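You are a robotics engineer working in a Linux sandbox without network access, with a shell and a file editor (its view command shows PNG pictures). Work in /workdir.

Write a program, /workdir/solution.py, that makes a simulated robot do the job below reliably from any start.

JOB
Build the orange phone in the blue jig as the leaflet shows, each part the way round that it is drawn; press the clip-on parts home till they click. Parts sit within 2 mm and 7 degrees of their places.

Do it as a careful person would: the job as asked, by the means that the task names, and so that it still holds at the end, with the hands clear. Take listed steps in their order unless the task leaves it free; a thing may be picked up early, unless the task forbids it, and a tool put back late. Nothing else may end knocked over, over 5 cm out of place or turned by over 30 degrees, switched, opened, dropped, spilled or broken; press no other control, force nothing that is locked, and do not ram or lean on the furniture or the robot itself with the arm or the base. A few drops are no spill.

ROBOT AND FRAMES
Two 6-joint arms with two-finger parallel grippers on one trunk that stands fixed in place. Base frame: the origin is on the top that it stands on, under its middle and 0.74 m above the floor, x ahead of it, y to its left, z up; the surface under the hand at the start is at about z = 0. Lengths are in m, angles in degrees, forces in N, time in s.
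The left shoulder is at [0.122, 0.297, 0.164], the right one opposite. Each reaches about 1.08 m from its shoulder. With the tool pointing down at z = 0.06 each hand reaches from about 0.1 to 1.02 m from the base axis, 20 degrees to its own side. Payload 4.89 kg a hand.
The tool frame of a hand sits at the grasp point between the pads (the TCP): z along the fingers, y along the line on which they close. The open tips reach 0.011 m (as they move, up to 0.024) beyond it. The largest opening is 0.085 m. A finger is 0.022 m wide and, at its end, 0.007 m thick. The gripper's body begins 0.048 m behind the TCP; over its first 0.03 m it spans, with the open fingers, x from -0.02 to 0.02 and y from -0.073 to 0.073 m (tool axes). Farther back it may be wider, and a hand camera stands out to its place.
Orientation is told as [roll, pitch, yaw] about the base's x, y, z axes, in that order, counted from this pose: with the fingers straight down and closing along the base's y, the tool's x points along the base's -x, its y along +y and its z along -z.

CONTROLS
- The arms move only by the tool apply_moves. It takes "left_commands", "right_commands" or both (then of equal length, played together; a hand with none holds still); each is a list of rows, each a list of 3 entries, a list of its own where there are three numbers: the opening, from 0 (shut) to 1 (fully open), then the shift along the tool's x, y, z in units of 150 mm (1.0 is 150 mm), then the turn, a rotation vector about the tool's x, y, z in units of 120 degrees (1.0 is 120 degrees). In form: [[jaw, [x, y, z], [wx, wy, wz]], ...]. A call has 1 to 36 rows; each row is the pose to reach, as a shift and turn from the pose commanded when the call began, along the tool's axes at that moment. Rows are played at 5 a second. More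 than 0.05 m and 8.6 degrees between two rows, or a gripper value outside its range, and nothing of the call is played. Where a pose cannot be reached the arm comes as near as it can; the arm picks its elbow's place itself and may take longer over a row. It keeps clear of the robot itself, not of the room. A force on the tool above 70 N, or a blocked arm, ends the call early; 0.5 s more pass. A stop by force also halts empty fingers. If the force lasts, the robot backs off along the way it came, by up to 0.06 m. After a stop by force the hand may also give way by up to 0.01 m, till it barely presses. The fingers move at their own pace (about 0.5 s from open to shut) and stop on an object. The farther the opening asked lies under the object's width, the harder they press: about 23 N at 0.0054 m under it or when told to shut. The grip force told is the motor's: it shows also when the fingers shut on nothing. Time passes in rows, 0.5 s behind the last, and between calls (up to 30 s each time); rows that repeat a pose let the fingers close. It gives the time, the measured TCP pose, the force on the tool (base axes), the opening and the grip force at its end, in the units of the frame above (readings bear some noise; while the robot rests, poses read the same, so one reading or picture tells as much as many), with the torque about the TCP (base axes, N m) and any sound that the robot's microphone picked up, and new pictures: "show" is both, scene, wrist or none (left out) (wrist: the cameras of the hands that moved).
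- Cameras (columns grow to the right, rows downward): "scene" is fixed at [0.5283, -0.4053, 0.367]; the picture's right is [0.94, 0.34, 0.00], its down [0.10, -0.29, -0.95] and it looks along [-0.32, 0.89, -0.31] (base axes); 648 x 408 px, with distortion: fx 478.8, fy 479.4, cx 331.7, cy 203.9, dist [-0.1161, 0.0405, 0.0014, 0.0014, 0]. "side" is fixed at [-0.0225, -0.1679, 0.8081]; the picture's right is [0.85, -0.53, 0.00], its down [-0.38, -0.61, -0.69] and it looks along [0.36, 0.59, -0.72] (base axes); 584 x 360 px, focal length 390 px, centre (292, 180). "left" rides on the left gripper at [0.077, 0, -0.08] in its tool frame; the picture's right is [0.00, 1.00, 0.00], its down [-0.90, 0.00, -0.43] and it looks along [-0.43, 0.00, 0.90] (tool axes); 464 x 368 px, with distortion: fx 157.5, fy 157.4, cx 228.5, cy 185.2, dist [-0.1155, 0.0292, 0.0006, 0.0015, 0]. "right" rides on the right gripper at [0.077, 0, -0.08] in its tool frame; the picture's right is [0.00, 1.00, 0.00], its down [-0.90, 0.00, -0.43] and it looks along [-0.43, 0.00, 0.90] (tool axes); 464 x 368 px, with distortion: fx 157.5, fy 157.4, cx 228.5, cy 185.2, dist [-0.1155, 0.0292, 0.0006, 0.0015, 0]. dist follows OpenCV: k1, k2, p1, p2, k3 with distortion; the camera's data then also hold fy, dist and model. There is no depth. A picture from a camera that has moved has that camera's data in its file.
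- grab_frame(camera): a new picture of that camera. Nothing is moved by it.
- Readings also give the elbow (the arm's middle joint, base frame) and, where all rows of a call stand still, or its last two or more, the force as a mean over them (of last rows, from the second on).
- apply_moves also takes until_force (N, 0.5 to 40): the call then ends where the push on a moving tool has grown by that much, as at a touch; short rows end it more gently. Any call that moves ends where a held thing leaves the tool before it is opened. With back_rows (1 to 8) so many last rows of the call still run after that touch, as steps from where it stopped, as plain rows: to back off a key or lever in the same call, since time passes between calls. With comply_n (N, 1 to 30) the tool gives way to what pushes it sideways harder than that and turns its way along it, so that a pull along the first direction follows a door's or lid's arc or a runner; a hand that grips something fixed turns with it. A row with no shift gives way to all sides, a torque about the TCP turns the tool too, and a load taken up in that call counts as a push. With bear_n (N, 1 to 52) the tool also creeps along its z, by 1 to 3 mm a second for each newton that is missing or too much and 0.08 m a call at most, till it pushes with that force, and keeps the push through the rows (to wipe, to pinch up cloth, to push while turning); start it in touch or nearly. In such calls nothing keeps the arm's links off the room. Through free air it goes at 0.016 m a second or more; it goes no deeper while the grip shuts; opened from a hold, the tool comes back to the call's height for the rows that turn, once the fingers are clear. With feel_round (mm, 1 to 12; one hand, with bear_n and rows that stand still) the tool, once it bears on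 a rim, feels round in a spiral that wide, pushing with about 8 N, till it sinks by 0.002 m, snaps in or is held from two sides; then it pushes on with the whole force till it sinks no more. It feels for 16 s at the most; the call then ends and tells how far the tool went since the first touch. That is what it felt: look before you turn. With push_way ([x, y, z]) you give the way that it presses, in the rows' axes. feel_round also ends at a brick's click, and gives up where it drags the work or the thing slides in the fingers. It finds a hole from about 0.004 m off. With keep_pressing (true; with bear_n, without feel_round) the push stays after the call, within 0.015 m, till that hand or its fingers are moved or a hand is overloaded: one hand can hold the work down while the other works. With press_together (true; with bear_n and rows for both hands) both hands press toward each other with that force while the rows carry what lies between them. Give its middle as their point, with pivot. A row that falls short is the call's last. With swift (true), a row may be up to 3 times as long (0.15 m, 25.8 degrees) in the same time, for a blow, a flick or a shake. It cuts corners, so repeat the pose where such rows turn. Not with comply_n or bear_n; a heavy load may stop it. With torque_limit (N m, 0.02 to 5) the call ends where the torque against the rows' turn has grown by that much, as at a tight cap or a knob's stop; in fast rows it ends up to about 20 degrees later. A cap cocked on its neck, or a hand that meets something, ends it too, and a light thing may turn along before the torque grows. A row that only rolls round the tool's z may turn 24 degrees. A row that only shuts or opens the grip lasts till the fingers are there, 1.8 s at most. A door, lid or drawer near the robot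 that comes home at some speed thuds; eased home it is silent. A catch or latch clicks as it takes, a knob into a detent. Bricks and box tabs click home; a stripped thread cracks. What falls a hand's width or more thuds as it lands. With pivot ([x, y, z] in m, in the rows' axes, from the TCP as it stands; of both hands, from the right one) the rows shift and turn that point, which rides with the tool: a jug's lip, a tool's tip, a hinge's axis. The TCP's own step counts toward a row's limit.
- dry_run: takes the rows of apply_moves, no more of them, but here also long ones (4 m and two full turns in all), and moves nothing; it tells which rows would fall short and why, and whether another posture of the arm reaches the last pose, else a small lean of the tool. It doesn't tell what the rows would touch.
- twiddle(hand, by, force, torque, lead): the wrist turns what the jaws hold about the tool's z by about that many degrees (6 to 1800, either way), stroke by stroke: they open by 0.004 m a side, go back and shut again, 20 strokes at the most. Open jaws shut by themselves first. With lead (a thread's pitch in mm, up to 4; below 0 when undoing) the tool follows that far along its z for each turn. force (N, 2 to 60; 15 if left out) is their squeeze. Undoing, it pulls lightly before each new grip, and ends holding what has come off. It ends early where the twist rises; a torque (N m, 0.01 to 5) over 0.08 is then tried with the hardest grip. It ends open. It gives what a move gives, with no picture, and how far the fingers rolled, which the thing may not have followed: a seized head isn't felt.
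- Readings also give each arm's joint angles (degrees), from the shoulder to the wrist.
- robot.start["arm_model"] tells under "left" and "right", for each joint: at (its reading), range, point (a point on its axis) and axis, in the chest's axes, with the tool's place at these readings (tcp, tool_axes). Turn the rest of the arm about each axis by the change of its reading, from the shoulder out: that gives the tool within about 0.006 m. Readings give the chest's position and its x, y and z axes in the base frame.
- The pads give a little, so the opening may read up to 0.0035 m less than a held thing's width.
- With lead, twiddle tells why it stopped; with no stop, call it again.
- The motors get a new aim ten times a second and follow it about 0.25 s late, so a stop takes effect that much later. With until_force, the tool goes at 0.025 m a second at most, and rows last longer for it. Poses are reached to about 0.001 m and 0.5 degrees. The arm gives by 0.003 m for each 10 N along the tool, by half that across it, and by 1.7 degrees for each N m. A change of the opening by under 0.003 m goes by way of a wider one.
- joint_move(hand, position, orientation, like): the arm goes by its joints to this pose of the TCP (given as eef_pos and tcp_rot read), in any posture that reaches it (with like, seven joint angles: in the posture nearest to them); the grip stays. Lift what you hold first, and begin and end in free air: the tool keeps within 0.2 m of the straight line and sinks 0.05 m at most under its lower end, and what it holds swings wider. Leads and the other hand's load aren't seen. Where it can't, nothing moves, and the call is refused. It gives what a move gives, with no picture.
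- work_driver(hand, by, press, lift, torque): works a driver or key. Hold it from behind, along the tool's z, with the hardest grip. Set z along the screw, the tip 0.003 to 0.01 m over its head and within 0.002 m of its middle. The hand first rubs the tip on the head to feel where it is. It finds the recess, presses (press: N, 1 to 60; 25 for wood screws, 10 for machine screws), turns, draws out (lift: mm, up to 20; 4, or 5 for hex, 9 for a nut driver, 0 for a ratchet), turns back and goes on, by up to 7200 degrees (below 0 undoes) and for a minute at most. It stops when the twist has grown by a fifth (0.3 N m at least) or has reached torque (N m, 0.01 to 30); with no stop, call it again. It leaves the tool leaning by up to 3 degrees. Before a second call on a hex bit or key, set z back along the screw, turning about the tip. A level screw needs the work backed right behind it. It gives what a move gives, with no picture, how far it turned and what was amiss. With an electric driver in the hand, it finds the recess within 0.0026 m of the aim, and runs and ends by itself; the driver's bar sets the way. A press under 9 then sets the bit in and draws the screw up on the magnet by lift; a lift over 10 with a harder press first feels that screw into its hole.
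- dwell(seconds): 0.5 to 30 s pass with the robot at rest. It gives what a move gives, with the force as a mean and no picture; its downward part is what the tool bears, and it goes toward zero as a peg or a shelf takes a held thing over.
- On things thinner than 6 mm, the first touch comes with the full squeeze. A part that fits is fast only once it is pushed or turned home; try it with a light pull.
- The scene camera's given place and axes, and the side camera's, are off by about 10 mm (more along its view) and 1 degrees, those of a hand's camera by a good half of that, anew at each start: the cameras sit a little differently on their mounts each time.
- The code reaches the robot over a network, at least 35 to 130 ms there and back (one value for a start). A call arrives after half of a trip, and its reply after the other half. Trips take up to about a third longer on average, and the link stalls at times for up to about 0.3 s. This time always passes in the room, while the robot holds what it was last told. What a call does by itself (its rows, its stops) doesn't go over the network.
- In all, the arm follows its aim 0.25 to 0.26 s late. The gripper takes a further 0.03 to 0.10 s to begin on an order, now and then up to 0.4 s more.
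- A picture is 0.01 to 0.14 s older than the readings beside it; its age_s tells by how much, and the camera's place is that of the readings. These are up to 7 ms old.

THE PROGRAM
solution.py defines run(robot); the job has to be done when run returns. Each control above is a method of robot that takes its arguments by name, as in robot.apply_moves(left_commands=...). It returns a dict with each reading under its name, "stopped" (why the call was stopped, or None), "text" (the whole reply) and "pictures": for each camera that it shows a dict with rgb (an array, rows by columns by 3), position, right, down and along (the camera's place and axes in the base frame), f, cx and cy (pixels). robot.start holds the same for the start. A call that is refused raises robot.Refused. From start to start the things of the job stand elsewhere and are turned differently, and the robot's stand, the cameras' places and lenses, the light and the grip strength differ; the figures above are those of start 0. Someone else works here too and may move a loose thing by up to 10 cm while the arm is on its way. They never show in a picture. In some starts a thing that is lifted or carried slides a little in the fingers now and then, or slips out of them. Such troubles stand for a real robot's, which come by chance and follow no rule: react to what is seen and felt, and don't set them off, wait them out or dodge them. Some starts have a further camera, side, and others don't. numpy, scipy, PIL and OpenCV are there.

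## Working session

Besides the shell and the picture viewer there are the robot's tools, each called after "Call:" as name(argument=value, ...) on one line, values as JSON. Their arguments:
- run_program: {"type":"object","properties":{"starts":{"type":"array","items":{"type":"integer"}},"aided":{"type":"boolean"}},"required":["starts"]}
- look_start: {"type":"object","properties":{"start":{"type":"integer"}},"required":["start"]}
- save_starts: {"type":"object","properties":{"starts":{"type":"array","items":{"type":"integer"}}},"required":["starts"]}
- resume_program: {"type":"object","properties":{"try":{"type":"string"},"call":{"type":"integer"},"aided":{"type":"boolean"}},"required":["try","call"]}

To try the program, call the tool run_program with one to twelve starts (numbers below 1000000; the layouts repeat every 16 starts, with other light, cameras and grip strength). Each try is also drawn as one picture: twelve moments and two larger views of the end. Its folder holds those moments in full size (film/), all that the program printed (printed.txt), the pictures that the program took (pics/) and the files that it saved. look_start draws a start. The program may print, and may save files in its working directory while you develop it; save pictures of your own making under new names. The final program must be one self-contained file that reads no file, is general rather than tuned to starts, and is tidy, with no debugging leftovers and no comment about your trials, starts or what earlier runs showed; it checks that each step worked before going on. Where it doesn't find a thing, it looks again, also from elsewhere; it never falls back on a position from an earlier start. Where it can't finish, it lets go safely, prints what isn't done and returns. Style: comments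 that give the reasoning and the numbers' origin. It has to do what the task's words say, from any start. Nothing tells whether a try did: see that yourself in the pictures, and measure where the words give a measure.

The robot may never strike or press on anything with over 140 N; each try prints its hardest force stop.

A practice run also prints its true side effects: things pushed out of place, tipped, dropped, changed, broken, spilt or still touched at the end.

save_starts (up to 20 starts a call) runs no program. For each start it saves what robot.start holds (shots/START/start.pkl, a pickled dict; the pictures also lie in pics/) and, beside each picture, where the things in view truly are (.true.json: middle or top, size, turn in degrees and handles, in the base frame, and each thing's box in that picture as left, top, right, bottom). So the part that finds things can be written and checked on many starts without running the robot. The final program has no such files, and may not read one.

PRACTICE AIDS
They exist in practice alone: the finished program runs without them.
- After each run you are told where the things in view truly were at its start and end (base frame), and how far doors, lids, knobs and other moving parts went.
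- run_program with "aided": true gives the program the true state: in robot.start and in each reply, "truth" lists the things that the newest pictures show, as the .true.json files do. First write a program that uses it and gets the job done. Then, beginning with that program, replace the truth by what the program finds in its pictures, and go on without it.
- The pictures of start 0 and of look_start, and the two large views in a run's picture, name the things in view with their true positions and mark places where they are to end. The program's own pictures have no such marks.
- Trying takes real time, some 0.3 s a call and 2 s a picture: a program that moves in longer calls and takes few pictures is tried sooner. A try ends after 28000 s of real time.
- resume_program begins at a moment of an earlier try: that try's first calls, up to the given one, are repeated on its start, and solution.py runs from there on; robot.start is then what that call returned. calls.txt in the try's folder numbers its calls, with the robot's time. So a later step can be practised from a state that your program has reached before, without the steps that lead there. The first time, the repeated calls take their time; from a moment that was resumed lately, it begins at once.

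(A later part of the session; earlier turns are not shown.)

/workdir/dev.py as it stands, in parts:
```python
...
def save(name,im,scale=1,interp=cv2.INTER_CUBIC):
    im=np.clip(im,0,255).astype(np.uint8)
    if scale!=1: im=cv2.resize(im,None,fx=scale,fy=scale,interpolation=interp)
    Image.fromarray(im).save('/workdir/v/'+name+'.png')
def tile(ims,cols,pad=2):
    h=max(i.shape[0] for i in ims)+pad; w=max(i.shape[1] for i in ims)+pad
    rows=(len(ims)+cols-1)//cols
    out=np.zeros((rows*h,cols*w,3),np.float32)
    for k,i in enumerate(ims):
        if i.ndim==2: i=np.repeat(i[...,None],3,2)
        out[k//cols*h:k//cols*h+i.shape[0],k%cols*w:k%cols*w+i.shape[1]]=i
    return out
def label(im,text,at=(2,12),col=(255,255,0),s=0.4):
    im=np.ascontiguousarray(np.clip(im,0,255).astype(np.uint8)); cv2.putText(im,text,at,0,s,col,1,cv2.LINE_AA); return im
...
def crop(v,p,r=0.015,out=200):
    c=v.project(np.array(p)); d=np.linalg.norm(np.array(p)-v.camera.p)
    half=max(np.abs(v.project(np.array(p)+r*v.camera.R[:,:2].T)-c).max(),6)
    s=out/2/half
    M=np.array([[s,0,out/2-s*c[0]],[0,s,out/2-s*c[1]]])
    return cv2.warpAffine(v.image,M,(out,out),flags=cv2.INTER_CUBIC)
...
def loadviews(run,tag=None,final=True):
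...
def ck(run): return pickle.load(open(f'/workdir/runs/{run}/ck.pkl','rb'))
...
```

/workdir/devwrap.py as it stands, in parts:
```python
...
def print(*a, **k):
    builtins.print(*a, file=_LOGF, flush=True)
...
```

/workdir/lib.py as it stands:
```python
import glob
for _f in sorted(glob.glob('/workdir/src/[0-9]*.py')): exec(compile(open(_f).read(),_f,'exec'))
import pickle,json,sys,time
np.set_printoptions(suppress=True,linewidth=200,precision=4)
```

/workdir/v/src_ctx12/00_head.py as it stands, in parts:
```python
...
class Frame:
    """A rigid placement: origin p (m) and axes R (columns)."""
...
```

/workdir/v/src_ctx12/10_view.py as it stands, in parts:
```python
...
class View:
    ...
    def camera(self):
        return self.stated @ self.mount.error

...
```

```bash
cd /workdir && cat v/looks.py v/offl.py v/t8.py | head -150; cat dev.py | head -120
```

```text
import sys; sys.path.insert(0,'/workdir')
from dev import *
def looks(run):
    fh=open(f'/workdir/runs/{run}/looks.pkl','rb'); L=[]
    while True:
        try: L.append(pickle.load(fh))
        except EOFError: break
    V=loadviews(run)
    for l in L:
        vs=[v for v in V if v.time<=l['time']+1e-6 and v.side==l['side']]; l['views']=vs[-2:]; l['run']=run; l['part']=BY[l['name']]
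        l['earlier']=[v for v in V if v.time<vs[-2].time]
    return L
def show(L,name,r=None,cols=6,out=210):
    ims=[]
    for l in L:
        c=l['true']['centre'] if l['true'] else l['point']
        for v in l['views'][:1]:
            ims.append(label(crop(v,c,r or l['part'].shape.reach+0.02,out)*1.2,f"{l['run'][-2:]} {l['name'][:9]} {l['call']} t{l['true'] and l['true'].get('tilt')}"))
    save(name,tile(ims,cols))
if __name__=='__main__':
    L=[l for run in sys.argv[1:] for l in looks(run) if l['upset']]
    show(L,'a',cols=4,out=320)
from looks import *
class FakeRig: pass
def finder_for(l):
    st=ck(l['run'])['jig']; rig=FakeRig(); rig.room=Room(); rig.room.solids=st['room']
    f=Finder.__new__(Finder); f.rig=rig; f.jig=Frame(*st['jig']); f.built=PARTS[:l['built']]; f.wanted=PARTS[l['built']:]; f.relief=Relief(f.built)
    f.upset=l['upset']; f.astray=l.get('astray',l['upset']); f.known={}
    h=FakeRig(); h.side=l['side']; h.bench=l['bench']; h.phone=Frame(*l['phone'])
    return f,h
if __name__=='__main__':
  for run in sys.argv[1:]:
    for l in looks(run):
        if not l['upset'] or not l['true'] or np.linalg.norm((np.array(l['true']['centre'])-l['point'])[:2])>0.05: continue
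        f,h=finder_for(l); t=l['true']; print(run,l['name'],l['call'],(np.array(t['centre'])*1e3),t['yaw'],t['tilt'],t['foot_top_z'])
        f.recognise(h,l['views'],l['part'],l['point'])
from offl import *
def setup(run,call):
    l=[l for l in looks(run) if l['call']==call][0]; f,h=finder_for(l)
    class Rob: start=replies(run)[call-1][3]; Refused=Exception
    rig=Rig(Rob); rig.room=f.rig.room; f.rig=rig
    st=ck(run)['jig']
    for s,d in st['hands'].items(): rig.hands[s].bench=d['bench']; rig.hands[s].phone=Frame(*d['phone']); rig.hands[s].mount.error=Frame(*d['mount'])
    f.overview=loadviews(run)[:22]
    hand=rig.hands[l['side']]
    seen=f.recognise(hand,l['views'],l['part'],l['point'])
    return l,f,hand,seen
def showplans(plans,n=6):
    for p in plans[:n]: print(p.hand.side,'c',p.grip.closing,'l',p.grip.lean,p.lean,p.play,'blind',p.blind,'ferry',p.ferry,'feel',p.grip.by_feel,round(p.cost,1),(p.tool.p*1e3).round(1), 'short',round(p.grip.short*1e3,1), p.grip.below_foot)
if __name__=='__main__':
    l,f,hand,seen=setup('042_start93',466); P=Planner(f)
    for h in P.hands:
        plans=sorted(P.plans(h,seen),key=lambda p:p.cost); showplans(plans,4); showplans([p for p in plans if not p.ferry],3)
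    trace('042_start93',466,480)
    V=[v for v in loadviews('042_start93') if v.tag=='main camera'][:8]
    save('a',tile([label(v.image,str(v.by[1:4])) for v in V],3))
from lib import *
from PIL import Image
def save(name,im,scale=1,interp=cv2.INTER_CUBIC):
    im=np.clip(im,0,255).astype(np.uint8)
    if scale!=1: im=cv2.resize(im,None,fx=scale,fy=scale,interpolation=interp)
    Image.fromarray(im).save('/workdir/v/'+name+'.png')
def tile(ims,cols,pad=2):
    h=max(i.shape[0] for i in ims)+pad; w=max(i.shape[1] for i in ims)+pad
    rows=(len(ims)+cols-1)//cols
    out=np.zeros((rows*h,cols*w,3),np.float32)
    for k,i in enumerate(ims):
        if i.ndim==2: i=np.repeat(i[...,None],3,2)
        out[k//cols*h:k//cols*h+i.shape[0],k%cols*w:k%cols*w+i.shape[1]]=i
    return out
def label(im,text,at=(2,12),col=(255,255,0),s=0.4):
    im=np.ascontiguousarray(np.clip(im,0,255).astype(np.uint8)); cv2.putText(im,text,at,0,s,col,1,cv2.LINE_AA); return im
def startof(s): return pickle.load(open(f'/workdir/shots/{s}/start.pkl','rb'))
def views_of(path,mounts=None,tags=None):
    mounts=mounts or {s:Mount() for s in SIDE}
    out=[]
    for tag,side,r in pickle.load(open(path,'rb')):
        if tags is None or tag in tags:
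            v=View(r['pictures'][side],mounts[side],side,r[side+'_gripper_width']); v.tag=tag; v.reply=r; out.append(v)
    return out
def mount9():
    m=Mount(); m.error=Frame(np.array([3.42,-8.44,2.32])*MM,turn_by([-0.17,-0.04,-0.36])); m.known=True
    return {'right':m,'left':Mount()}
def ortho(V,F,size,st,n=6,steep=0.0,power=2):
    g=[]
    for v in V:
        d=unit(v.camera.p-F.p)@F.R[:,2]
        g.append(v.grain(F.p) if d>steep else 1)
    idx=np.argsort(g)[:n]
    acc=np.zeros((*size,3));W=np.zeros(size)
    for i in idx:
        if g[i]>=1: continue
        im,ok=V[i].plan(F,size,st); w=ok/(g[i]*1e3)**power
        acc+=im*w[...,None];W+=w
    return acc/(W[...,None]+1e-9)
def crop(v,p,r=0.015,out=200):
    c=v.project(np.array(p)); d=np.linalg.norm(np.array(p)-v.camera.p)
    half=max(np.abs(v.project(np.array(p)+r*v.camera.R[:,:2].T)-c).max(),6)
    s=out/2/half
    M=np.array([[s,0,out/2-s*c[0]],[0,s,out/2-s*c[1]]])
    return cv2.warpAffine(v.image,M,(out,out),flags=cv2.INTER_CUBIC)
P9={'jack':(0.273,-0.345,.018),'earpiece':(0.335,-0.345,.018),'finger':(0.397,-0.344,.017),'selfie':(0.459,-0.344,.018),
       'copper':(0.459,-0.282,.017),'motor':(0.397,-0.282,.018),'camcover':(0.335,-0.283,.018),'speaker':(0.273,-0.283,.018),
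       'maincam':(0.272,-0.221,.018),'square':(0.334,-0.221,.017),'pedestal':(0.397,-0.221,.013),'wide':(0.458,-0.22,.018),
       'card':(0.147,-0.117,.004),'port':(0.282,0.143,.016)}
def gridded(im,st,every=5,gain=1):
    """im rows along x, cols along y -> shown with x to the right, y up"""
    im=np.clip(im.transpose(1,0,2)[::-1]*gain,0,255).astype(np.uint8).copy(); H,W=im.shape[:2]
    px=lambda x:(W-1)/2+x*MM/st; py=lambda y:(H-1)/2-y*MM/st
    for x in range(-120,121,every):
        for y in range(-120,121,every):
            c=(int(round(px(x))),int(round(py(y))))
            if 0<=c[0]<W and 0<=c[1]<H: cv2.circle(im,c,1,(0,255,255) if x%10==0 and y%10==0 else (255,255,255),-1 )
        if x%10==0: im=label(im,str(x),(int(px(x))-8,H-3),s=0.35); im=label(im,str(x),(1,int(py(x))+4),s=0.35)
    return im
def sweep(V,F,size,st,zs,n=8):
    g=[v.grain(F.p) if unit(v.camera.p-F.p)[2]>0.6 else 1 for v in V]; idx=[i for i in np.argsort(g)[:n] if g[i]<1.0e-3]
    out=[]
    for z in zs:
        ims=[];oks=[]
        for i in idx:
            im,ok=V[i].plan(Frame([*F.p[:2],z],F.R),size,st); im=np.log(im+10); im=cv2.GaussianBlur(im,(0,0),0.3e-3/st)-cv2.GaussianBlur(im,(0,0),1e-3/st); ims.append(im*ok[...,None])
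        out.append((np.sum(ims,0)**2).sum()/(np.array(ims)**2).sum()/len(idx))
    return zs[np.argmax(out)],max(out),len(idx)
def loadviews(run,tag=None,final=True):
    out=[]; fh=open(f'/workdir/runs/{run}/views.pkl','rb'); E=[]
    while True:
        try: E.append(pickle.load(fh))
        except EOFError: break
    mounts={}
    for e in E:
        m=mounts.setdefault(e['side'],Mount()); m.error=Frame(*e['mount']); m.known=True
    try:
        for side,h in list(ck(run).values())[-1]['hands'].items(): mounts.setdefault(side,Mount()).error=Frame(*h['mount'])
    except FileNotFoundError: pass
    for e in E:
        if tag is None or e['tag']==tag or e['tag'] in (tag if isinstance(tag,(list,tuple)) else ()):
            pic=dict(e['pic']); pic['rgb']=cv2.imdecode(pic['rgb'],1)
            v=View(pic,mounts[e['side']],e['side'],e['opening']); v.tag=e['tag']; v.by=e['by']; v.time=e['time']; out.append(v)
    return out
def ck(run): return pickle.load(open(f'/workdir/runs/{run}/ck.pkl','rb'))
def rundir(n): return glob.glob(f'/workdir/runs/{n:03d}_*')[0].split('/')[-1]
BY={p.name:p for p in PARTS}
def replies(run):
    fh=open(f'/workdir/runs/{run}/replies.pkl','rb'); E=[]
    while True:
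        try: E.append(pickle.load(fh))
        except EOFError: return E
def trace(run,lo,hi,name=None):
    for n,tag,kw,r in replies(run):
        if lo<=n<=hi:
            side='left' if 'left_commands' in kw else 'right'; rows=kw.get(side+'_commands',[])
            T=Frame(r[side+'_eef_pos'],Rotation.from_euler('xyz',r[side+'_tcp_rot'],degrees=True).as_matrix()@DOWN)
            tr=r.get('truth') or []; tr=tr.get('things',tr) if isinstance(tr,dict) else tr
            t=[t for t in tr if t['name'].endswith(name or tag)]
            rel=f"rel {(T.inverse()(t[0]['centre'])*1e3).round(1)} yaw {wrap(t[0]['yaw']-T.yaw):.0f} tilt {t[0].get('tilt')}" if t else ''
            print(n,side[0],len(rows),{k:v for k,v in kw.items() if 'commands' not in k and k!='push_way'},f"t{r['time_s']:.1f}",(T.p*1e3).round(1),f"w{r[side+'_gripper_width']*1e3:.1f} f{r[side+'_gripper_force']}",np.array(r[side+'_force']),rel,(r['stopped'] or '')[:16])
def unpack(d):
    if not d: return None
    v=View.__new__(View); v.image=d['image'].astype(np.float32); v.focal=d['focal']; v.centre=d['centre']; v.distortion=d['distortion']; v.stated=Frame(*d['stated'])
    v.mount=Mount(); v.mount.error=Frame(*d['mount']); v.mount.known=True; v.side=d['side']; v.opening=d['opening']; v.tool=v.stated@STATED_CAMERA.inverse(); v._free=None
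    return v
def loadpairs(path='/workdir/v/pairs.pkl'):
    D=pickle.load(open(path,'rb'))
    for d in D: d['views']=[unpack(v) for v in d['views']]; d['hover']=unpack(d['hover']); d['part']=BY[d['name']]; d['c']=np.array(d['true']['centre'])
    return D
```

```bash
cd /workdir && cat src/35_parts.py src/60_grips.py
```

```text
# ----------------------------------------------------------------------------------------------
# The jig and the parts. All sizes are in mm, measured in close pictures of the hand cameras.
# ----------------------------------------------------------------------------------------------
CORNERS = [(i, j) for i in BOTH for j in BOTH]


def rim(outline, bottom, top, colour="black", closed=True):
    """The thin walls round a pocket. They lean outward, so they funnel a part in."""
    walls = []
    for a, b in zip(outline[:None if closed else -1], np.roll(outline, -1, 0)):
        out = unit(np.array([b[1] - a[1], a[0] - b[0]]))
        foot = np.array([a, b, b + 0.7 * out, a + 0.7 * out])
        walls += solid(foot + 0.45 * out, bottom, top, colour, foot)
    return walls


def block(length, width, height, colour, *details):
    return Shape(height, solid(box(0, 0, length, width), 0, height, colour), *details)


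def bracket(length, *details):
    """A thin plate on two legs."""
    legs = [solid(box(0, s * 27.5, length - 2, 1), 0, 8, "leg") for s in BOTH]
    return Shape(8.8, *legs, solid(box(0, 0, length, 56.7), 8, 8.8, "black"), *details)


JIG_PAD = 15.8
JIG = Shape(
    7.9, solid(box(0, 0, 198, 111, 6), 0, 7.9, "blue"), mark(np.array([[-82, 10], [-96.3, 0], [-82, -10]]), 7.9, "red"),
    solid(box(0, 0, 133, 49), 7.9, JIG_PAD, "black"), mark(box(0, -46, 108, 8), 7.9, "text"),
    *[solid(disc(91 * i, 47 * j, 6.3), 7.9, 9, "steel") + solid(box(60.5 * i, 33.5 * j, 18, 4), 7.9, 20.7, "white")
      + solid(box(71.5 * i, 22.2 * j, 4, 18), 7.9, 20.7, "white") for i, j in CORNERS])

PLATE, POSTS, BOARD = 3.3, 5.0, 6.2         # heights of the frame's floor, its posts and the boards' faces
FRAME = Shape(
    PLATE, solid(box(0, 0, 138, 62, 5), 0, 1.6, "glass"), solid(box(0, 0, 133.7, 57.8, 4), 1.6, PLATE, "plate"),
    mark(np.array([[-32.5, -2], [-39.7, -7], [-32.5, -12]]), PLATE, "red"),
    *[rim(outline, PLATE, 5.3) for outline in (box(-57.5, -17, 13.6, 9.6), box(-58.5, 0, 9.6, 13.6),
                                               box(-58.5, 17, 10.6, 10.6), box(54, 16.5, 17.6, 17.6), disc(54, -19.5, 11.6))],
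    *[rim(([17, 0] + [i, j] * np.array([[24.3, 17.3], [24.3, 26.3], [15.3, 26.3]]))[::i * j], PLATE, 5.3, closed=False)
      for i, j in CORNERS],
    *[solid(disc(x, y, 4.6), PLATE, POSTS, "post") for x, y in ((-45, 21), (-29.5, 0), (-14, -21), (48, 3), (60, 3))],
    *[solid(disc(x, y, 4.6), PLATE, POSTS, "gold") + solid(disc(x, y, 0.8), POSTS, 7.5, "gold", disc(x, y, 2))
      for x, y in ((-45, -21), (-14, 21), (48, -8), (60, -8))])

MAIN_BOARD = block(
    38.6, 52.8, 1.2, "board", *[mark(disc(15.3 * s, 20.7 * s, 2.7), 1.2, "hole") for s in BOTH],
    rim(box(-10.5, 16.5, 14.4, 14.4), 1.2, 3), rim(box(-10.5, 0, 11.4, 11.4), 1.2, 3),
    rim(box(8.5, -9.5, 14.2, 8.2), 1.2, 3, "steel"), solid(box(14.5, -21, 4, 8), 1.2, 2.5, "white"),
    *[mark(outline, 1.2, "gold") for outline in (box(-10.5, 16.5, 9, 3), box(-10.5, 0, 6, 3), box(8, 6.5, 18, 18),
                                                 box(-7.5, -16, 10, 12), *[box(x, -9.5, 1.2, 5) for x in (4.5, 8.5, 12.5)])],
    solid(box(8, 6.5, 16, 16), 1.2, 3, "black"), solid(box(-7.5, -16, 8, 10), 1.2, 3, "black"))

PORT_BOARD = block(
    19.8, 17.6, 1.2, "navy", *[mark(disc(6 * s, -5, 2.8), 1.2, "hole") for s in BOTH],
    solid(box(-5.5, 3.1, 4, 8), 1.2, 2.5, "white"), solid(box(6.3, 3.1, 7.1, 8.6), 1.2, 4.3, "steel"))

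LINK_STRIP = Shape(
    1.7, solid(np.array([[-10, -14.1], [10, 7.1], [10, 14.1], [-10, -7.1]]), 1, 1.7, "orange"),
    *[solid(box(20 * s, 10.6 * s, 20.3, 7), 1, 1.7, "orange") + solid(box(31.75 * s, 10.6 * s, 6, 9), 0, 2.2, "black")
      + mark(box(31.75 * s, 10.6 * s, 5, 7.4), 2.2, "steel") for s in BOTH], sag=1)

BACK_COVER = Shape(
    13.5, solid(box(0, 0, 138, 62, 5), 0, 13.5, "orange"), rim(box(-40, 8.25, 15.3, 33.4), 13.5, 14.9, "rust"),
    *[mark(disc(x, y, diameter), 13.5, "hole") for x, y, diameter in ((-40, 16.5, 9.8), (-40, 0, 8.6), (-20.5, 0, 13.8))],
    mark(box(24, 0, 44, 12), 13.5, "text"))


class Part:
    """A part and its place in the phone.

    place: x, y and the foot's height in the frame's axes. symmetry: the turn (degrees) after which it
    looks the same, 0 if round. sides: length, width and top of the faces that the pads can hold.
    presses: the spots (x, y, height) on which it is pressed home. clips: whether it clicks in.
    handles: where a thin part can be held when it lies flat (x, y, the tips' height, width, way of closing).
    """

    def __init__(self, name, shape, place, symmetry, sides, presses=None, clips=False, handles=()):
        self.name, self.shape, self.symmetry, self.clips, self.handles = name, shape, symmetry, clips, handles
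        self.place = Frame(np.array(place) * MM)
        self.sides = np.array(sides) * MM
        self.thin = sides[2] < 3                # the fingertips have to reach below its foot
        self.long = bool(shape.reach > 0.02)
        self.presses = np.array(presses) * MM if presses else np.array([[0, 0, shape.height]])

    @cached_property
    def tumbled(self):
        """The part as it may lie after a fall: face down, or on a side that is not too narrow to stand on."""
        ways = []
        for turn in ([180, 0, 0], [90, 0, 0], [0, 90, 0])[:1 if self.thin else 2 if self.symmetry < 180 else 3]:
            shape = self.shape.tumbled(turn_by(turn))
            sides = np.ptp(shape.points, axis=0) / MM
            if shape.reach < 0.036 and sides[2] < 5 * sides[:2].min():      # longer things do not turn over
                ways.append(Part(self.name, shape, (0, 0, 0), self.symmetry if turn[0] == 180 else 360, sides))
        return ways


def shield(length, width, colour, hole_x, hole_y):
    return block(length, width, 3.9, colour, *[mark(disc(hole_x * i, hole_y * j, 1.15), 3.9, "vent") for i, j in CORNERS])


# In the leaflet's order. Within a step, each part comes while the fingers still have room beside it.
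PARTS = [
    Part("phone frame", FRAME, (0, 0, 0), 360, (138, 62, 1.6), [(10, 0, PLATE)],
         handles=[(x, 0, 1.2, 57.8, 90) for x in (0, -20, 20, -39, 39)]),
    Part("headphone jack", block(12.6, 8.6, 5, "red", *[mark(box(0, 2 * s, 9, 1.1), 5, "gold") for s in BOTH]),
         (-57.5, -17, PLATE), 180, (12.6, 8.6, 5)),
    Part("earpiece", block(8.6, 12.6, 5, "white", mark(box(0, 0, 4, 9, 1.7), 5, "grey")),
         (-58.5, 0, PLATE), 180, (8.6, 12.6, 5)),
    Part("selfie camera", block(9.6, 9.6, 4.7, "purple", solid(disc(0, 0, 6.5), 4.7, 4.9, "black")),
         (-58.5, 17, PLATE), 90, (9.6, 9.6, 4.7)),
    Part("vibration motor", Shape(4, solid(disc(0, 0, 10.6), 0, 4, "steel"), mark(disc(0, 0, 8.4), 4, "azure")),
         (54, -19.5, PLATE + 0.5), 0, (10.6, 10.6, 4)),
    Part("loudspeaker", block(16.6, 16.6, 5, "black", mark(disc(0, 0, 13), 5, "grey")),
         (54, 16.5, PLATE), 90, (16.6, 16.6, 5)),
    Part("main board", MAIN_BOARD, (-29.5, 0, POSTS), 360, (38.6, 52.8, 1.1), [(4, 0, 3)],
         handles=[(-10.5, 27, 1.2, 16.7, 0)]),
    Part("port board", PORT_BOARD, (54, -3, POSTS), 360, (19.8, 99, 1.2), [(5, 3, 4.3)], handles=[(6.3, 3.1, 1.2, 8.6, 90)]),
    Part("wide camera", block(10.6, 10.6, 4.3, "brass", solid(disc(0, 0, 7.7), 4.3, 5.8, "black")),
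         (-40, 0, BOARD), 90, (10.6, 10.6, 4.2), clips=True),
    Part("main camera", block(13.6, 13.6, 4.2, "black", solid(disc(0, 0, 9.4), 4.2, 5.7, "ring"),
                              mark(disc(0, 0, 5.5), 5.7, "lens")),
         (-40, 16.5, BOARD), 90, (13.6, 13.6, 4.2), clips=True),
    Part("square shield", shield(17.7, 17.7, "steel", 4.5, 4.5), (-21.5, 6.5, BOARD), 90, (17.7, 17.7, 3.9), clips=True),
    Part("card reader", block(13.8, 7.9, 3.8, "yellow", mark(box(0, 0, 9, 4.9), 3.8, "steel")),
         (-21, -9.5, BOARD), 180, (13.8, 7.9, 3.8), clips=True),
    Part("copper shield", shield(9.8, 11.8, "copper", 2.5, 3), (-37, -16, BOARD), 180, (9.8, 11.8, 3.9), clips=True),
    Part("battery", block(47.4, 51.6, 5.3, "teal", mark(box(-19.6, 0, 7.1, 50.6), 5.3, "cream"),
                          mark(box(4, -1, 33.5, 41), 5.3, "text")),
         (17, 0, PLATE), 360, (47.4, 51.6, 5.3)),
    Part("link strip", LINK_STRIP, (16.75, -10.5, 7.6), 180, (69.5, 99, 2), [(31.75 * s, 10.6 * s, 2.2) for s in BOTH],
         clips=True, handles=[(0, 0, 0, 69.5, 0), *[(31.75 * s, 10.6 * s, 0, 9, 90) for s in BOTH]]),
    Part("large bracket", bracket(38.7, mark(disc(-10.5, 16.5, 11.8), 8.8, "hole"), mark(disc(-10.5, 0, 10), 8.8, "hole"),
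                                  mark(box(8, 21, 12, 3), 8.8, "gold"), mark(box(8, -19, 12, 8), 8.8, "gold"),
                                  rim(disc(8.9, 0, 12.5), 8.8, 10.3, "ring")),
         (-29.5, 0, PLATE), 360, (38.7, 56.7, 8.8), [(4, 0, 10.3)], clips=True),
    Part("small bracket", bracket(18.8, *[mark(box(0, 18 * s, 12, 6), 8.8, "gold") for s in BOTH]),
         (54, 0, PLATE), 180, (18.8, 56.7, 8.8), clips=True),
    Part("fingerprint reader", Shape(3.9, solid(disc(0, 0, 11.7), 0, 3.9, "green"), mark(disc(0, 0, 11.7), 3.9, "steel"),
                                     mark(disc(0, 0, 9.4), 3.91, "green")),
         (-20.6, 0, PLATE + 8.8), 0, (11.7, 11.7, 3.9)),
    Part("back cover", BACK_COVER, (0, 0, 2.5), 360, (138, 62, 13.5), [(0, 0, 13.5)], clips=True),
    Part("camera cover", Shape(3.9, solid(box(0, 0, 14.7, 32.6, 2), 0, 3.9, "slate"),
                               *[mark(disc(0, 8.2 * s, 8.6), 3.9, "ring") for s in BOTH],
                               *[mark(disc(0, 8.2 * s, 5.5), 3.91, "lens") for s in BOTH]),
         (-40, 8.25, 16), 180, (14.7, 32.6, 3.9), clips=True),
]


def assembly(parts):
    """The shape of these parts in their places."""
    solids = [(part.place(top), part.place(foot), colour) for part in parts for top, foot, colour in part.shape.solids]
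    return Shape(POSTS, solids)




# ----------------------------------------------------------------------------------------------
# Where the fingers can go
# ----------------------------------------------------------------------------------------------
PLAY, RELEASE = 0.004, 0.0015       # between each open pad and the part: in the open, and among other parts
# Leaning about the closing line keeps the wrist off the bases, the mast and the walls.
LEANS = (0, 12, -12, 22, -22, 32, -32, 42, -42)
# With under 2 mm of a side between them, the tips ride over its top; from 3.6 mm on they hold well.
DEPTHS = np.array([2.8, 3.6, 6]) * MM
SKIM = 0.6 * MM                     # the tips stay this far over what a part lies on


def nip_frame(point, closing, lean, opening):
    """The tool that closes along this direction (degrees), with the fingertips' lowest edge at the point.

    Upright, that is the middle of their ends; leaned, it is their lower corner.
    """
    return tool_frame(point, closing - 90, (0, lean, 0)) @ Frame([FINGER_HALF_WIDTH * np.sign(lean), 0, -fingertip(opening)])


@cache
def finger_points(opening, thickness):
    """Points (tool axes) on the ends and narrow faces of the fingers.

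    The fingers are taken 0.8 mm larger all round, since the arm stops about that far from its aim.
    """
    edge = FINGER_HALF_WIDTH + 0.8 * MM
    ends = [(x, 0) for x in np.linspace(-edge, edge, 33)]
    x, back = np.array(ends + [(s * edge, z * MM) for s in BOTH for z in range(1, 12)]).T
    across = opening / 2 + np.linspace(0, thickness + 0.8 * MM, 14)
    return np.stack(np.broadcast_arrays(x, np.r_[across, -across][:, None], fingertip(opening) - back), -1).reshape(-1, 3)


class Relief:
    """Heights of the jig and of what is built in it, in the frame's axes."""

    STEP, SIZE = 0.25 * MM, np.array([900, 560])

    def __init__(self, parts):
        self.heights = np.full(self.SIZE, -JIG_PAD * MM, np.float32)
        # The fingers may land on the frame and the boards, but should keep off the other parts: those count 0.8 mm higher.
        placed = [(JIG, Frame([0, 0, -JIG_PAD * MM]))]
        placed += [(part.shape, part.place.shifted((0 if part.thin else 0.8 * MM) * UP)) for part in parts]
        for top in sorted((pose(top) for shape, pose in placed for top, _, _ in shape.solids), key=lambda ring: ring[0, 2]):
            cv2.fillConvexPoly(self.heights, self.cells(top)[:, ::-1], float(top[0, 2]))

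    def cells(self, points):
        return np.clip(points[:, :2] / self.STEP + self.SIZE / 2, 0, self.SIZE - 1).round().astype(np.int32)

    def under(self, point, radius):
        """The heights within a square round a point."""
        low, high = self.cells(np.array([point - radius, point + radius]))
        return self.heights[low[0]:high[0] + 1, low[1]:high[1] + 1]

    def headroom(self, points):
        return np.min(points[:, 2] - self.heights[tuple(self.cells(points).T)])


class Grip:
    """A way to hold a part: the fingertips' lowest edge is at a point of it, as nip_frame takes it.

    tool and tips: the tool and the open fingertips' corners, in the part's axes. Grips of one kind differ
    only by some mm. spare: how much of its depth it can lose. by_feel: the tips have to be pressed on what
    is under them.
    """

    def __init__(self, point, closing, lean, width, kind, weakness, spare=MM, by_feel=False):
        self.tool, self.closing, self.lean, self.width = nip_frame(point, closing, lean, width), closing, lean, width
        span = width / 2 + PLAY + FINGER_THICKNESS
        self.tips = self.tool([[i * FINGER_HALF_WIDTH, j * span, fingertip(width)] for i, j in CORNERS])
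        self.below_foot = point[2] < 0
        self.kind, self.weakness, self.spare, self.by_feel = (closing, lean, kind), weakness, spare, by_feel
        self.short, self.cost = 0.0, weakness

    def lack(self, relief, pose, play, thickness=FINGER_THICKNESS):
        """How far too low the fingers are for what is round the part at this pose (frame's axes)."""
        return max(0.0, -relief.headroom((pose @ self.tool)(finger_points(self.width, thickness + play))))


def all_grips(part, leans=LEANS):
    """The grips by a part's sides and by its handles."""
    found, depths = [], {*DEPTHS, np.clip(part.sides[2] - SKIM, DEPTHS[0], 9 * MM)}
    square = part.shape is LINK_STRIP       # its two plugs lie at opposite ends of the pads
    for closing in (0, 90, 180, 270):
        width = part.sides[closing // 90 % 2]
        for lean in leans[:1 if square else None] if width < FULL_OPENING - 2 * PLAY else []:
            # The pads have to cover a small part's middle; the frame and the cover can be held off it.
            shifts = [0] if square else [0, 1.5, -1.5] if lean else [*range(-10, 11)]
            shifts += [-50, -39, -31, -20, 20, 31, 39, 50] if part.shape.reach > 0.06 else []
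            # In a tight spot, the outer 6 mm of a part will do.
            outer = round(part.sides[1 - closing // 90 % 2] / MM / 2) + 5
            ends = [outer, -outer] if 10 < outer < 32 and not (lean or square) else []
            for along, depth in product(shifts + ends, depths):
                # Along the tool's x: the finger's middle, or its low corner 2.5 mm past the part's middle.
                point = turn_z(closing + 90) @ [(along - 2.5 * np.sign(lean)) * MM, 0, part.sides[2] - depth]
                weakness = 0.04 * (abs(along) + abs(lean)) + 0.4 * bool(lean) - (min(depth, DEPTHS[1]) + 0.15 * depth) / MM
                weakness += 3 * (along in ends)
                found.append(Grip(point, closing, lean, width, round(along / 11), weakness, depth - 2.4 * MM))
    for (*point, width, closing), turn in product(part.handles, (0, 180)):
        weakness = 0.04 * np.hypot(*point[:2])
        found.append(Grip(np.array(point) * MM, closing + turn, 0, width * MM, tuple(point), weakness, by_feel=True))
    return found


def seating_grips(part, built):
    """All grips, cheapest first by their cost for setting the part in after these others.

    short: how far above its seat the part still is when the fingers meet walls or neighbours.
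    """
    grips, relief, neighbours = all_grips(part), Relief(built), Relief([other for other in built if not other.thin])
    for grip in grips:
        grip.short = grip.lack(relief, part.place, RELEASE)
    # Let go within the 2 mm of a pocket's walls, a part is guided to its seat; from higher up it tumbles.
    guided = max(2 * MM, min(grip.short for grip in grips if not grip.by_feel) + 1.5 * MM)
    for grip in grips:
        grip.cost += (0.6 * grip.short + 3 * max(0, grip.short - guided)) / MM
        # Held by one plug, the strip may be askew by 3 degrees, which is 3 mm at the other.
        grip.cost += 12 * (part.shape is LINK_STRIP and grip.closing % 180 > 0)
        # A finger that meets a neighbour only with its outer edge can wedge in beside it and lift the board
        # out. Upright, it comes to rest on the pocket's wall first; a leaned one's corner may slip past that.
        for obstacles, outer, cost in [(relief, 2.8 * MM, 3)] + [(neighbours, 4.5 * MM, 7)] * bool(grip.lean):
            whole, inner = [grip.lack(obstacles, part.place, 0, FINGER_THICKNESS - less) for less in (0, outer)]
            grip.cost += cost * (whole > inner + 0.9 * MM)
    return sorted(grips, key=lambda grip: grip.cost)


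def press_tools(part, spot, relief):
    """Tool frames (phone's axes) that put the shut fingertips on a spot of the seated part, clear of
    its neighbours, with a cost each."""
    points, found = finger_points(0.0, FINGER_THICKNESS), []
    for closing in (0, 90, 180, 270):
        for lean in LEANS[:-2]:
            options = []
            for x in (0,) if lean else (0, 3, -3, 6, -6, 9, -9):
                for y in (0, 2, -2, 4, -4):
                    tool = part.place @ nip_frame(spot + turn_z(closing + 90) @ [x * MM, y * MM, 0], closing, lean, 0.0)
                    short = max(0.0, -relief.headroom(tool(points)))
                    options.append((3 * short / MM + 0.05 * np.hypot(x, 2 * y) + 0.02 * abs(lean) + 0.3 * bool(lean), tool))
            found.append(min(options, key=lambda option: option[0]))
    return found
```

```bash
cd /workdir && cat > v/a1.py <<'EOF'
from looks import *
run='045_start95'
V=loadviews(run)
st=ck(run)['jig']; ph=Frame(*st['hands']['left']['phone'])
sel=[v for v in V if v.tag in ('battery','link strip','large bracket')]
for i,v in enumerate(sel): print(i,v.tag,v.side,round(v.time),v.by[:4],(v.camera.p*1e3).round())
EOF
cd v && python3 a1.py | head -60; grep -n "large bracket\|link strip" ../runs/045_start95/printed.txt | tail
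```

```text
0 battery left 1056 ['look', 'look_at', 'inspect', 'choose_at'] [331. 295. 160.]
1 battery left 1058 ['look', 'look_at', 'inspect', 'choose_at'] [258. 315. 156.]
2 battery left 1062 ['look', 'sight', 'pick', 'attempt'] [314. 369. 140.]
3 battery left 1069 ['look', 'check_hold', '_hold2', 'pick'] [314. 371. 148.]
4 battery left 1077 ['look', 'check_hold', '_hold2', 'set_down'] [328.  -2. 149.]
5 battery left 1092 ['look', 'look_at', 'attempt', 'fit_in'] [328. -82. 169.]
6 battery left 1103 ['look', 'look_at', 'tick_off', 'run'] [330. -63. 198.]
7 link strip left 1106 ['look', 'look_at', 'inspect', 'choose_at'] [441. 119. 163.]
8 link strip left 1108 ['look', 'look_at', 'inspect', 'choose_at'] [517. 119. 157.]
9 link strip left 1116 ['look', 'sight', 'pick', 'attempt'] [521. 130. 134.]
10 link strip left 1122 ['look', 'check_hold', '_hold2', 'pick'] [522. 131. 141.]
11 link strip left 1127 ['look', 'check_hold', '_hold2', 'set_down'] [400. -79. 147.]
12 link strip left 1140 ['look', 'look_at', 'attempt', 'fit_in'] [319. -81. 170.]
13 link strip left 1162 ['look', 'look_at', 'tick_off', 'run'] [329. -64. 200.]
14 large bracket left 1164 ['look', 'look_at', 'inspect', 'choose_at'] [262. -98. 161.]
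15 large bracket left 1167 ['look', 'look_at', 'inspect', 'choose_at'] [ 260. -172.  157.]
16 large bracket left 1172 ['look', 'sight', 'pick', 'attempt'] [ 352. -138.  115.]
17 large bracket left 1180 ['look', 'check_hold', '_hold2', 'pick'] [ 353. -138.  120.]
18 large bracket left 1186 ['look', 'check_hold', '_hold2', 'set_down'] [328.  56. 138.]
19 large bracket left 1198 ['look', 'look_at', 'attempt', 'fit_in'] [330. -37. 172.]
20 large bracket left 1212 ['look', 'newcomers', 'whereabouts', 'choose'] [329. -64. 200.]
21 large bracket left 1214 ['look', 'look_at', 'inspect', 'choose_at'] [267. -94. 161.]
22 large bracket left 1216 ['look', 'look_at', 'inspect', 'choose_at'] [ 266. -167.  156.]
23 large bracket left 1224 ['look', 'look_at', 'whereabouts', 'choose'] [331. -37. 223.]
24 large bracket left 1232 ['look', 'look_at', 'whereabouts', 'choose'] [332. -37. 221.]
25 large bracket left 1237 ['look', 'look_at', 'inspect', 'choose_at'] [264. -99. 159.]
26 large bracket left 1239 ['look', 'look_at', 'inspect', 'choose_at'] [263. -26. 155.]
27 large bracket right 1254 ['look', 'look_at', 'inspect', 'choose_at'] [377. 426. 160.]
28 large bracket right 1256 ['look', 'look_at', 'inspect', 'choose_at'] [340. 362. 140.]
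29 large bracket right 1268 ['look', 'look_at', 'survey', 'whereabouts'] [196. 312. 238.]
30 large bracket right 1270 ['look', 'look_at', 'survey', 'whereabouts'] [385. 312. 236.]
31 large bracket right 1273 ['look', 'look_at', 'survey', 'whereabouts'] [577. 311. 236.]
32 large bracket right 1276 ['look', 'look_at', 'survey', 'whereabouts'] [386. 121. 236.]
33 large bracket right 1279 ['look', 'look_at', 'survey', 'whereabouts'] [196. 123. 238.]
34 large bracket right 1282 ['look', 'look_at', 'survey', 'whereabouts'] [195. -66. 238.]
35 large bracket right 1285 ['look', 'look_at', 'survey', 'whereabouts'] [383. -68. 236.]
36 large bracket right 1288 ['look', 'look_at', 'survey', 'whereabouts'] [ 382. -256.  237.]
37 large bracket right 1290 ['look', 'look_at', 'survey', 'whereabouts'] [ 196. -256.  237.]
38 large bracket right 1295 ['look', 'look_at', 'survey', 'whereabouts'] [ 194. -449.  238.]
39 large bracket right 1298 ['look', 'look_at', 'survey', 'whereabouts'] [ 384. -449.  237.]
40 large bracket right 1301 ['look', 'look_at', 'survey', 'whereabouts'] [ 574. -449.  237.]
41 large bracket right 1318 ['look', 'look_at', 'inspect', 'choose_at'] [ 187. -378.  162.]
42 large bracket right 1320 ['look', 'look_at', 'inspect', 'choose_at'] [ 131. -305.  163.]
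43 large bracket right 1328 ['look', 'look_at', 'inspect', 'choose_at'] [375. 421. 162.]
44 large bracket right 1331 ['look', 'look_at', 'inspect', 'choose_at'] [413. 487. 142.]
45 large bracket right 1341 ['look', 'look_at', 'inspect', 'choose_at'] [368. 416. 160.]
46 large bracket right 1344 ['look', 'look_at', 'inspect', 'choose_at'] [445. 417. 140.]
47 large bracket right 1355 ['look', 'look_at', 'inspect', 'choose_at'] [372. 419. 161.]
48 large bracket right 1358 ['look', 'look_at', 'inspect', 'choose_at'] [298. 418. 142.]
49 large bracket right 1369 ['look', 'look_at', 'survey', 'whereabouts'] [209. 403. 165.]
50 large bracket right 1371 ['look', 'look_at', 'survey', 'whereabouts'] [291. 403. 175.]
51 large bracket right 1374 ['look', 'look_at', 'survey', 'whereabouts'] [429. 401. 174.]
52 large bracket right 1376 ['look', 'look_at', 'survey', 'whereabouts'] [571. 402. 175.]
53 large bracket right 1379 ['look', 'look_at', 'survey', 'whereabouts'] [570. 262. 176.]
54 large bracket right 1382 ['look', 'look_at', 'survey', 'whereabouts'] [429. 262. 176.]
55 large bracket right 1384 ['look', 'look_at', 'survey', 'whereabouts'] [289. 264. 175.]
56 large bracket right 1387 ['look', 'look_at', 'survey', 'whereabouts'] [150. 262. 176.]
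57 large bracket right 1389 ['look', 'look_at', 'survey', 'whereabouts'] [149. 122. 175.]
58 large bracket right 1392 ['look', 'look_at', 'survey', 'whereabouts'] [290. 122. 174.]
59 large bracket right 1394 ['look', 'look_at', 'survey', 'whereabouts'] [431. 121. 176.]
1:  large bracket: its top feels +4.0 mm off its height
2:  the large bracket is not to be found
3:large bracket 1 FAILED
4:Not done: large bracket, small bracket, fingerprint reader, back cover, camera cover
```

```bash
cd /workdir && cat > v/a1.py <<'EOF'
from looks import *
run='045_start95'
V=loadviews(run)
st=ck(run)['jig']; ph=Frame(*st['hands']['left']['phone'])
sel=[v for v in V if v.tag in ('battery','link strip','large bracket')]
ims=[]
for i in (6,12,13,19,20,21,22,26):
    v=sel[i]
    ims.append(label(crop(v,ph([0,0,0.008]),0.075,480)*1.3,str(i)))
save('a',tile(ims,3))
EOF
cd v && python3 a1.py
```

```text
(no output)
```

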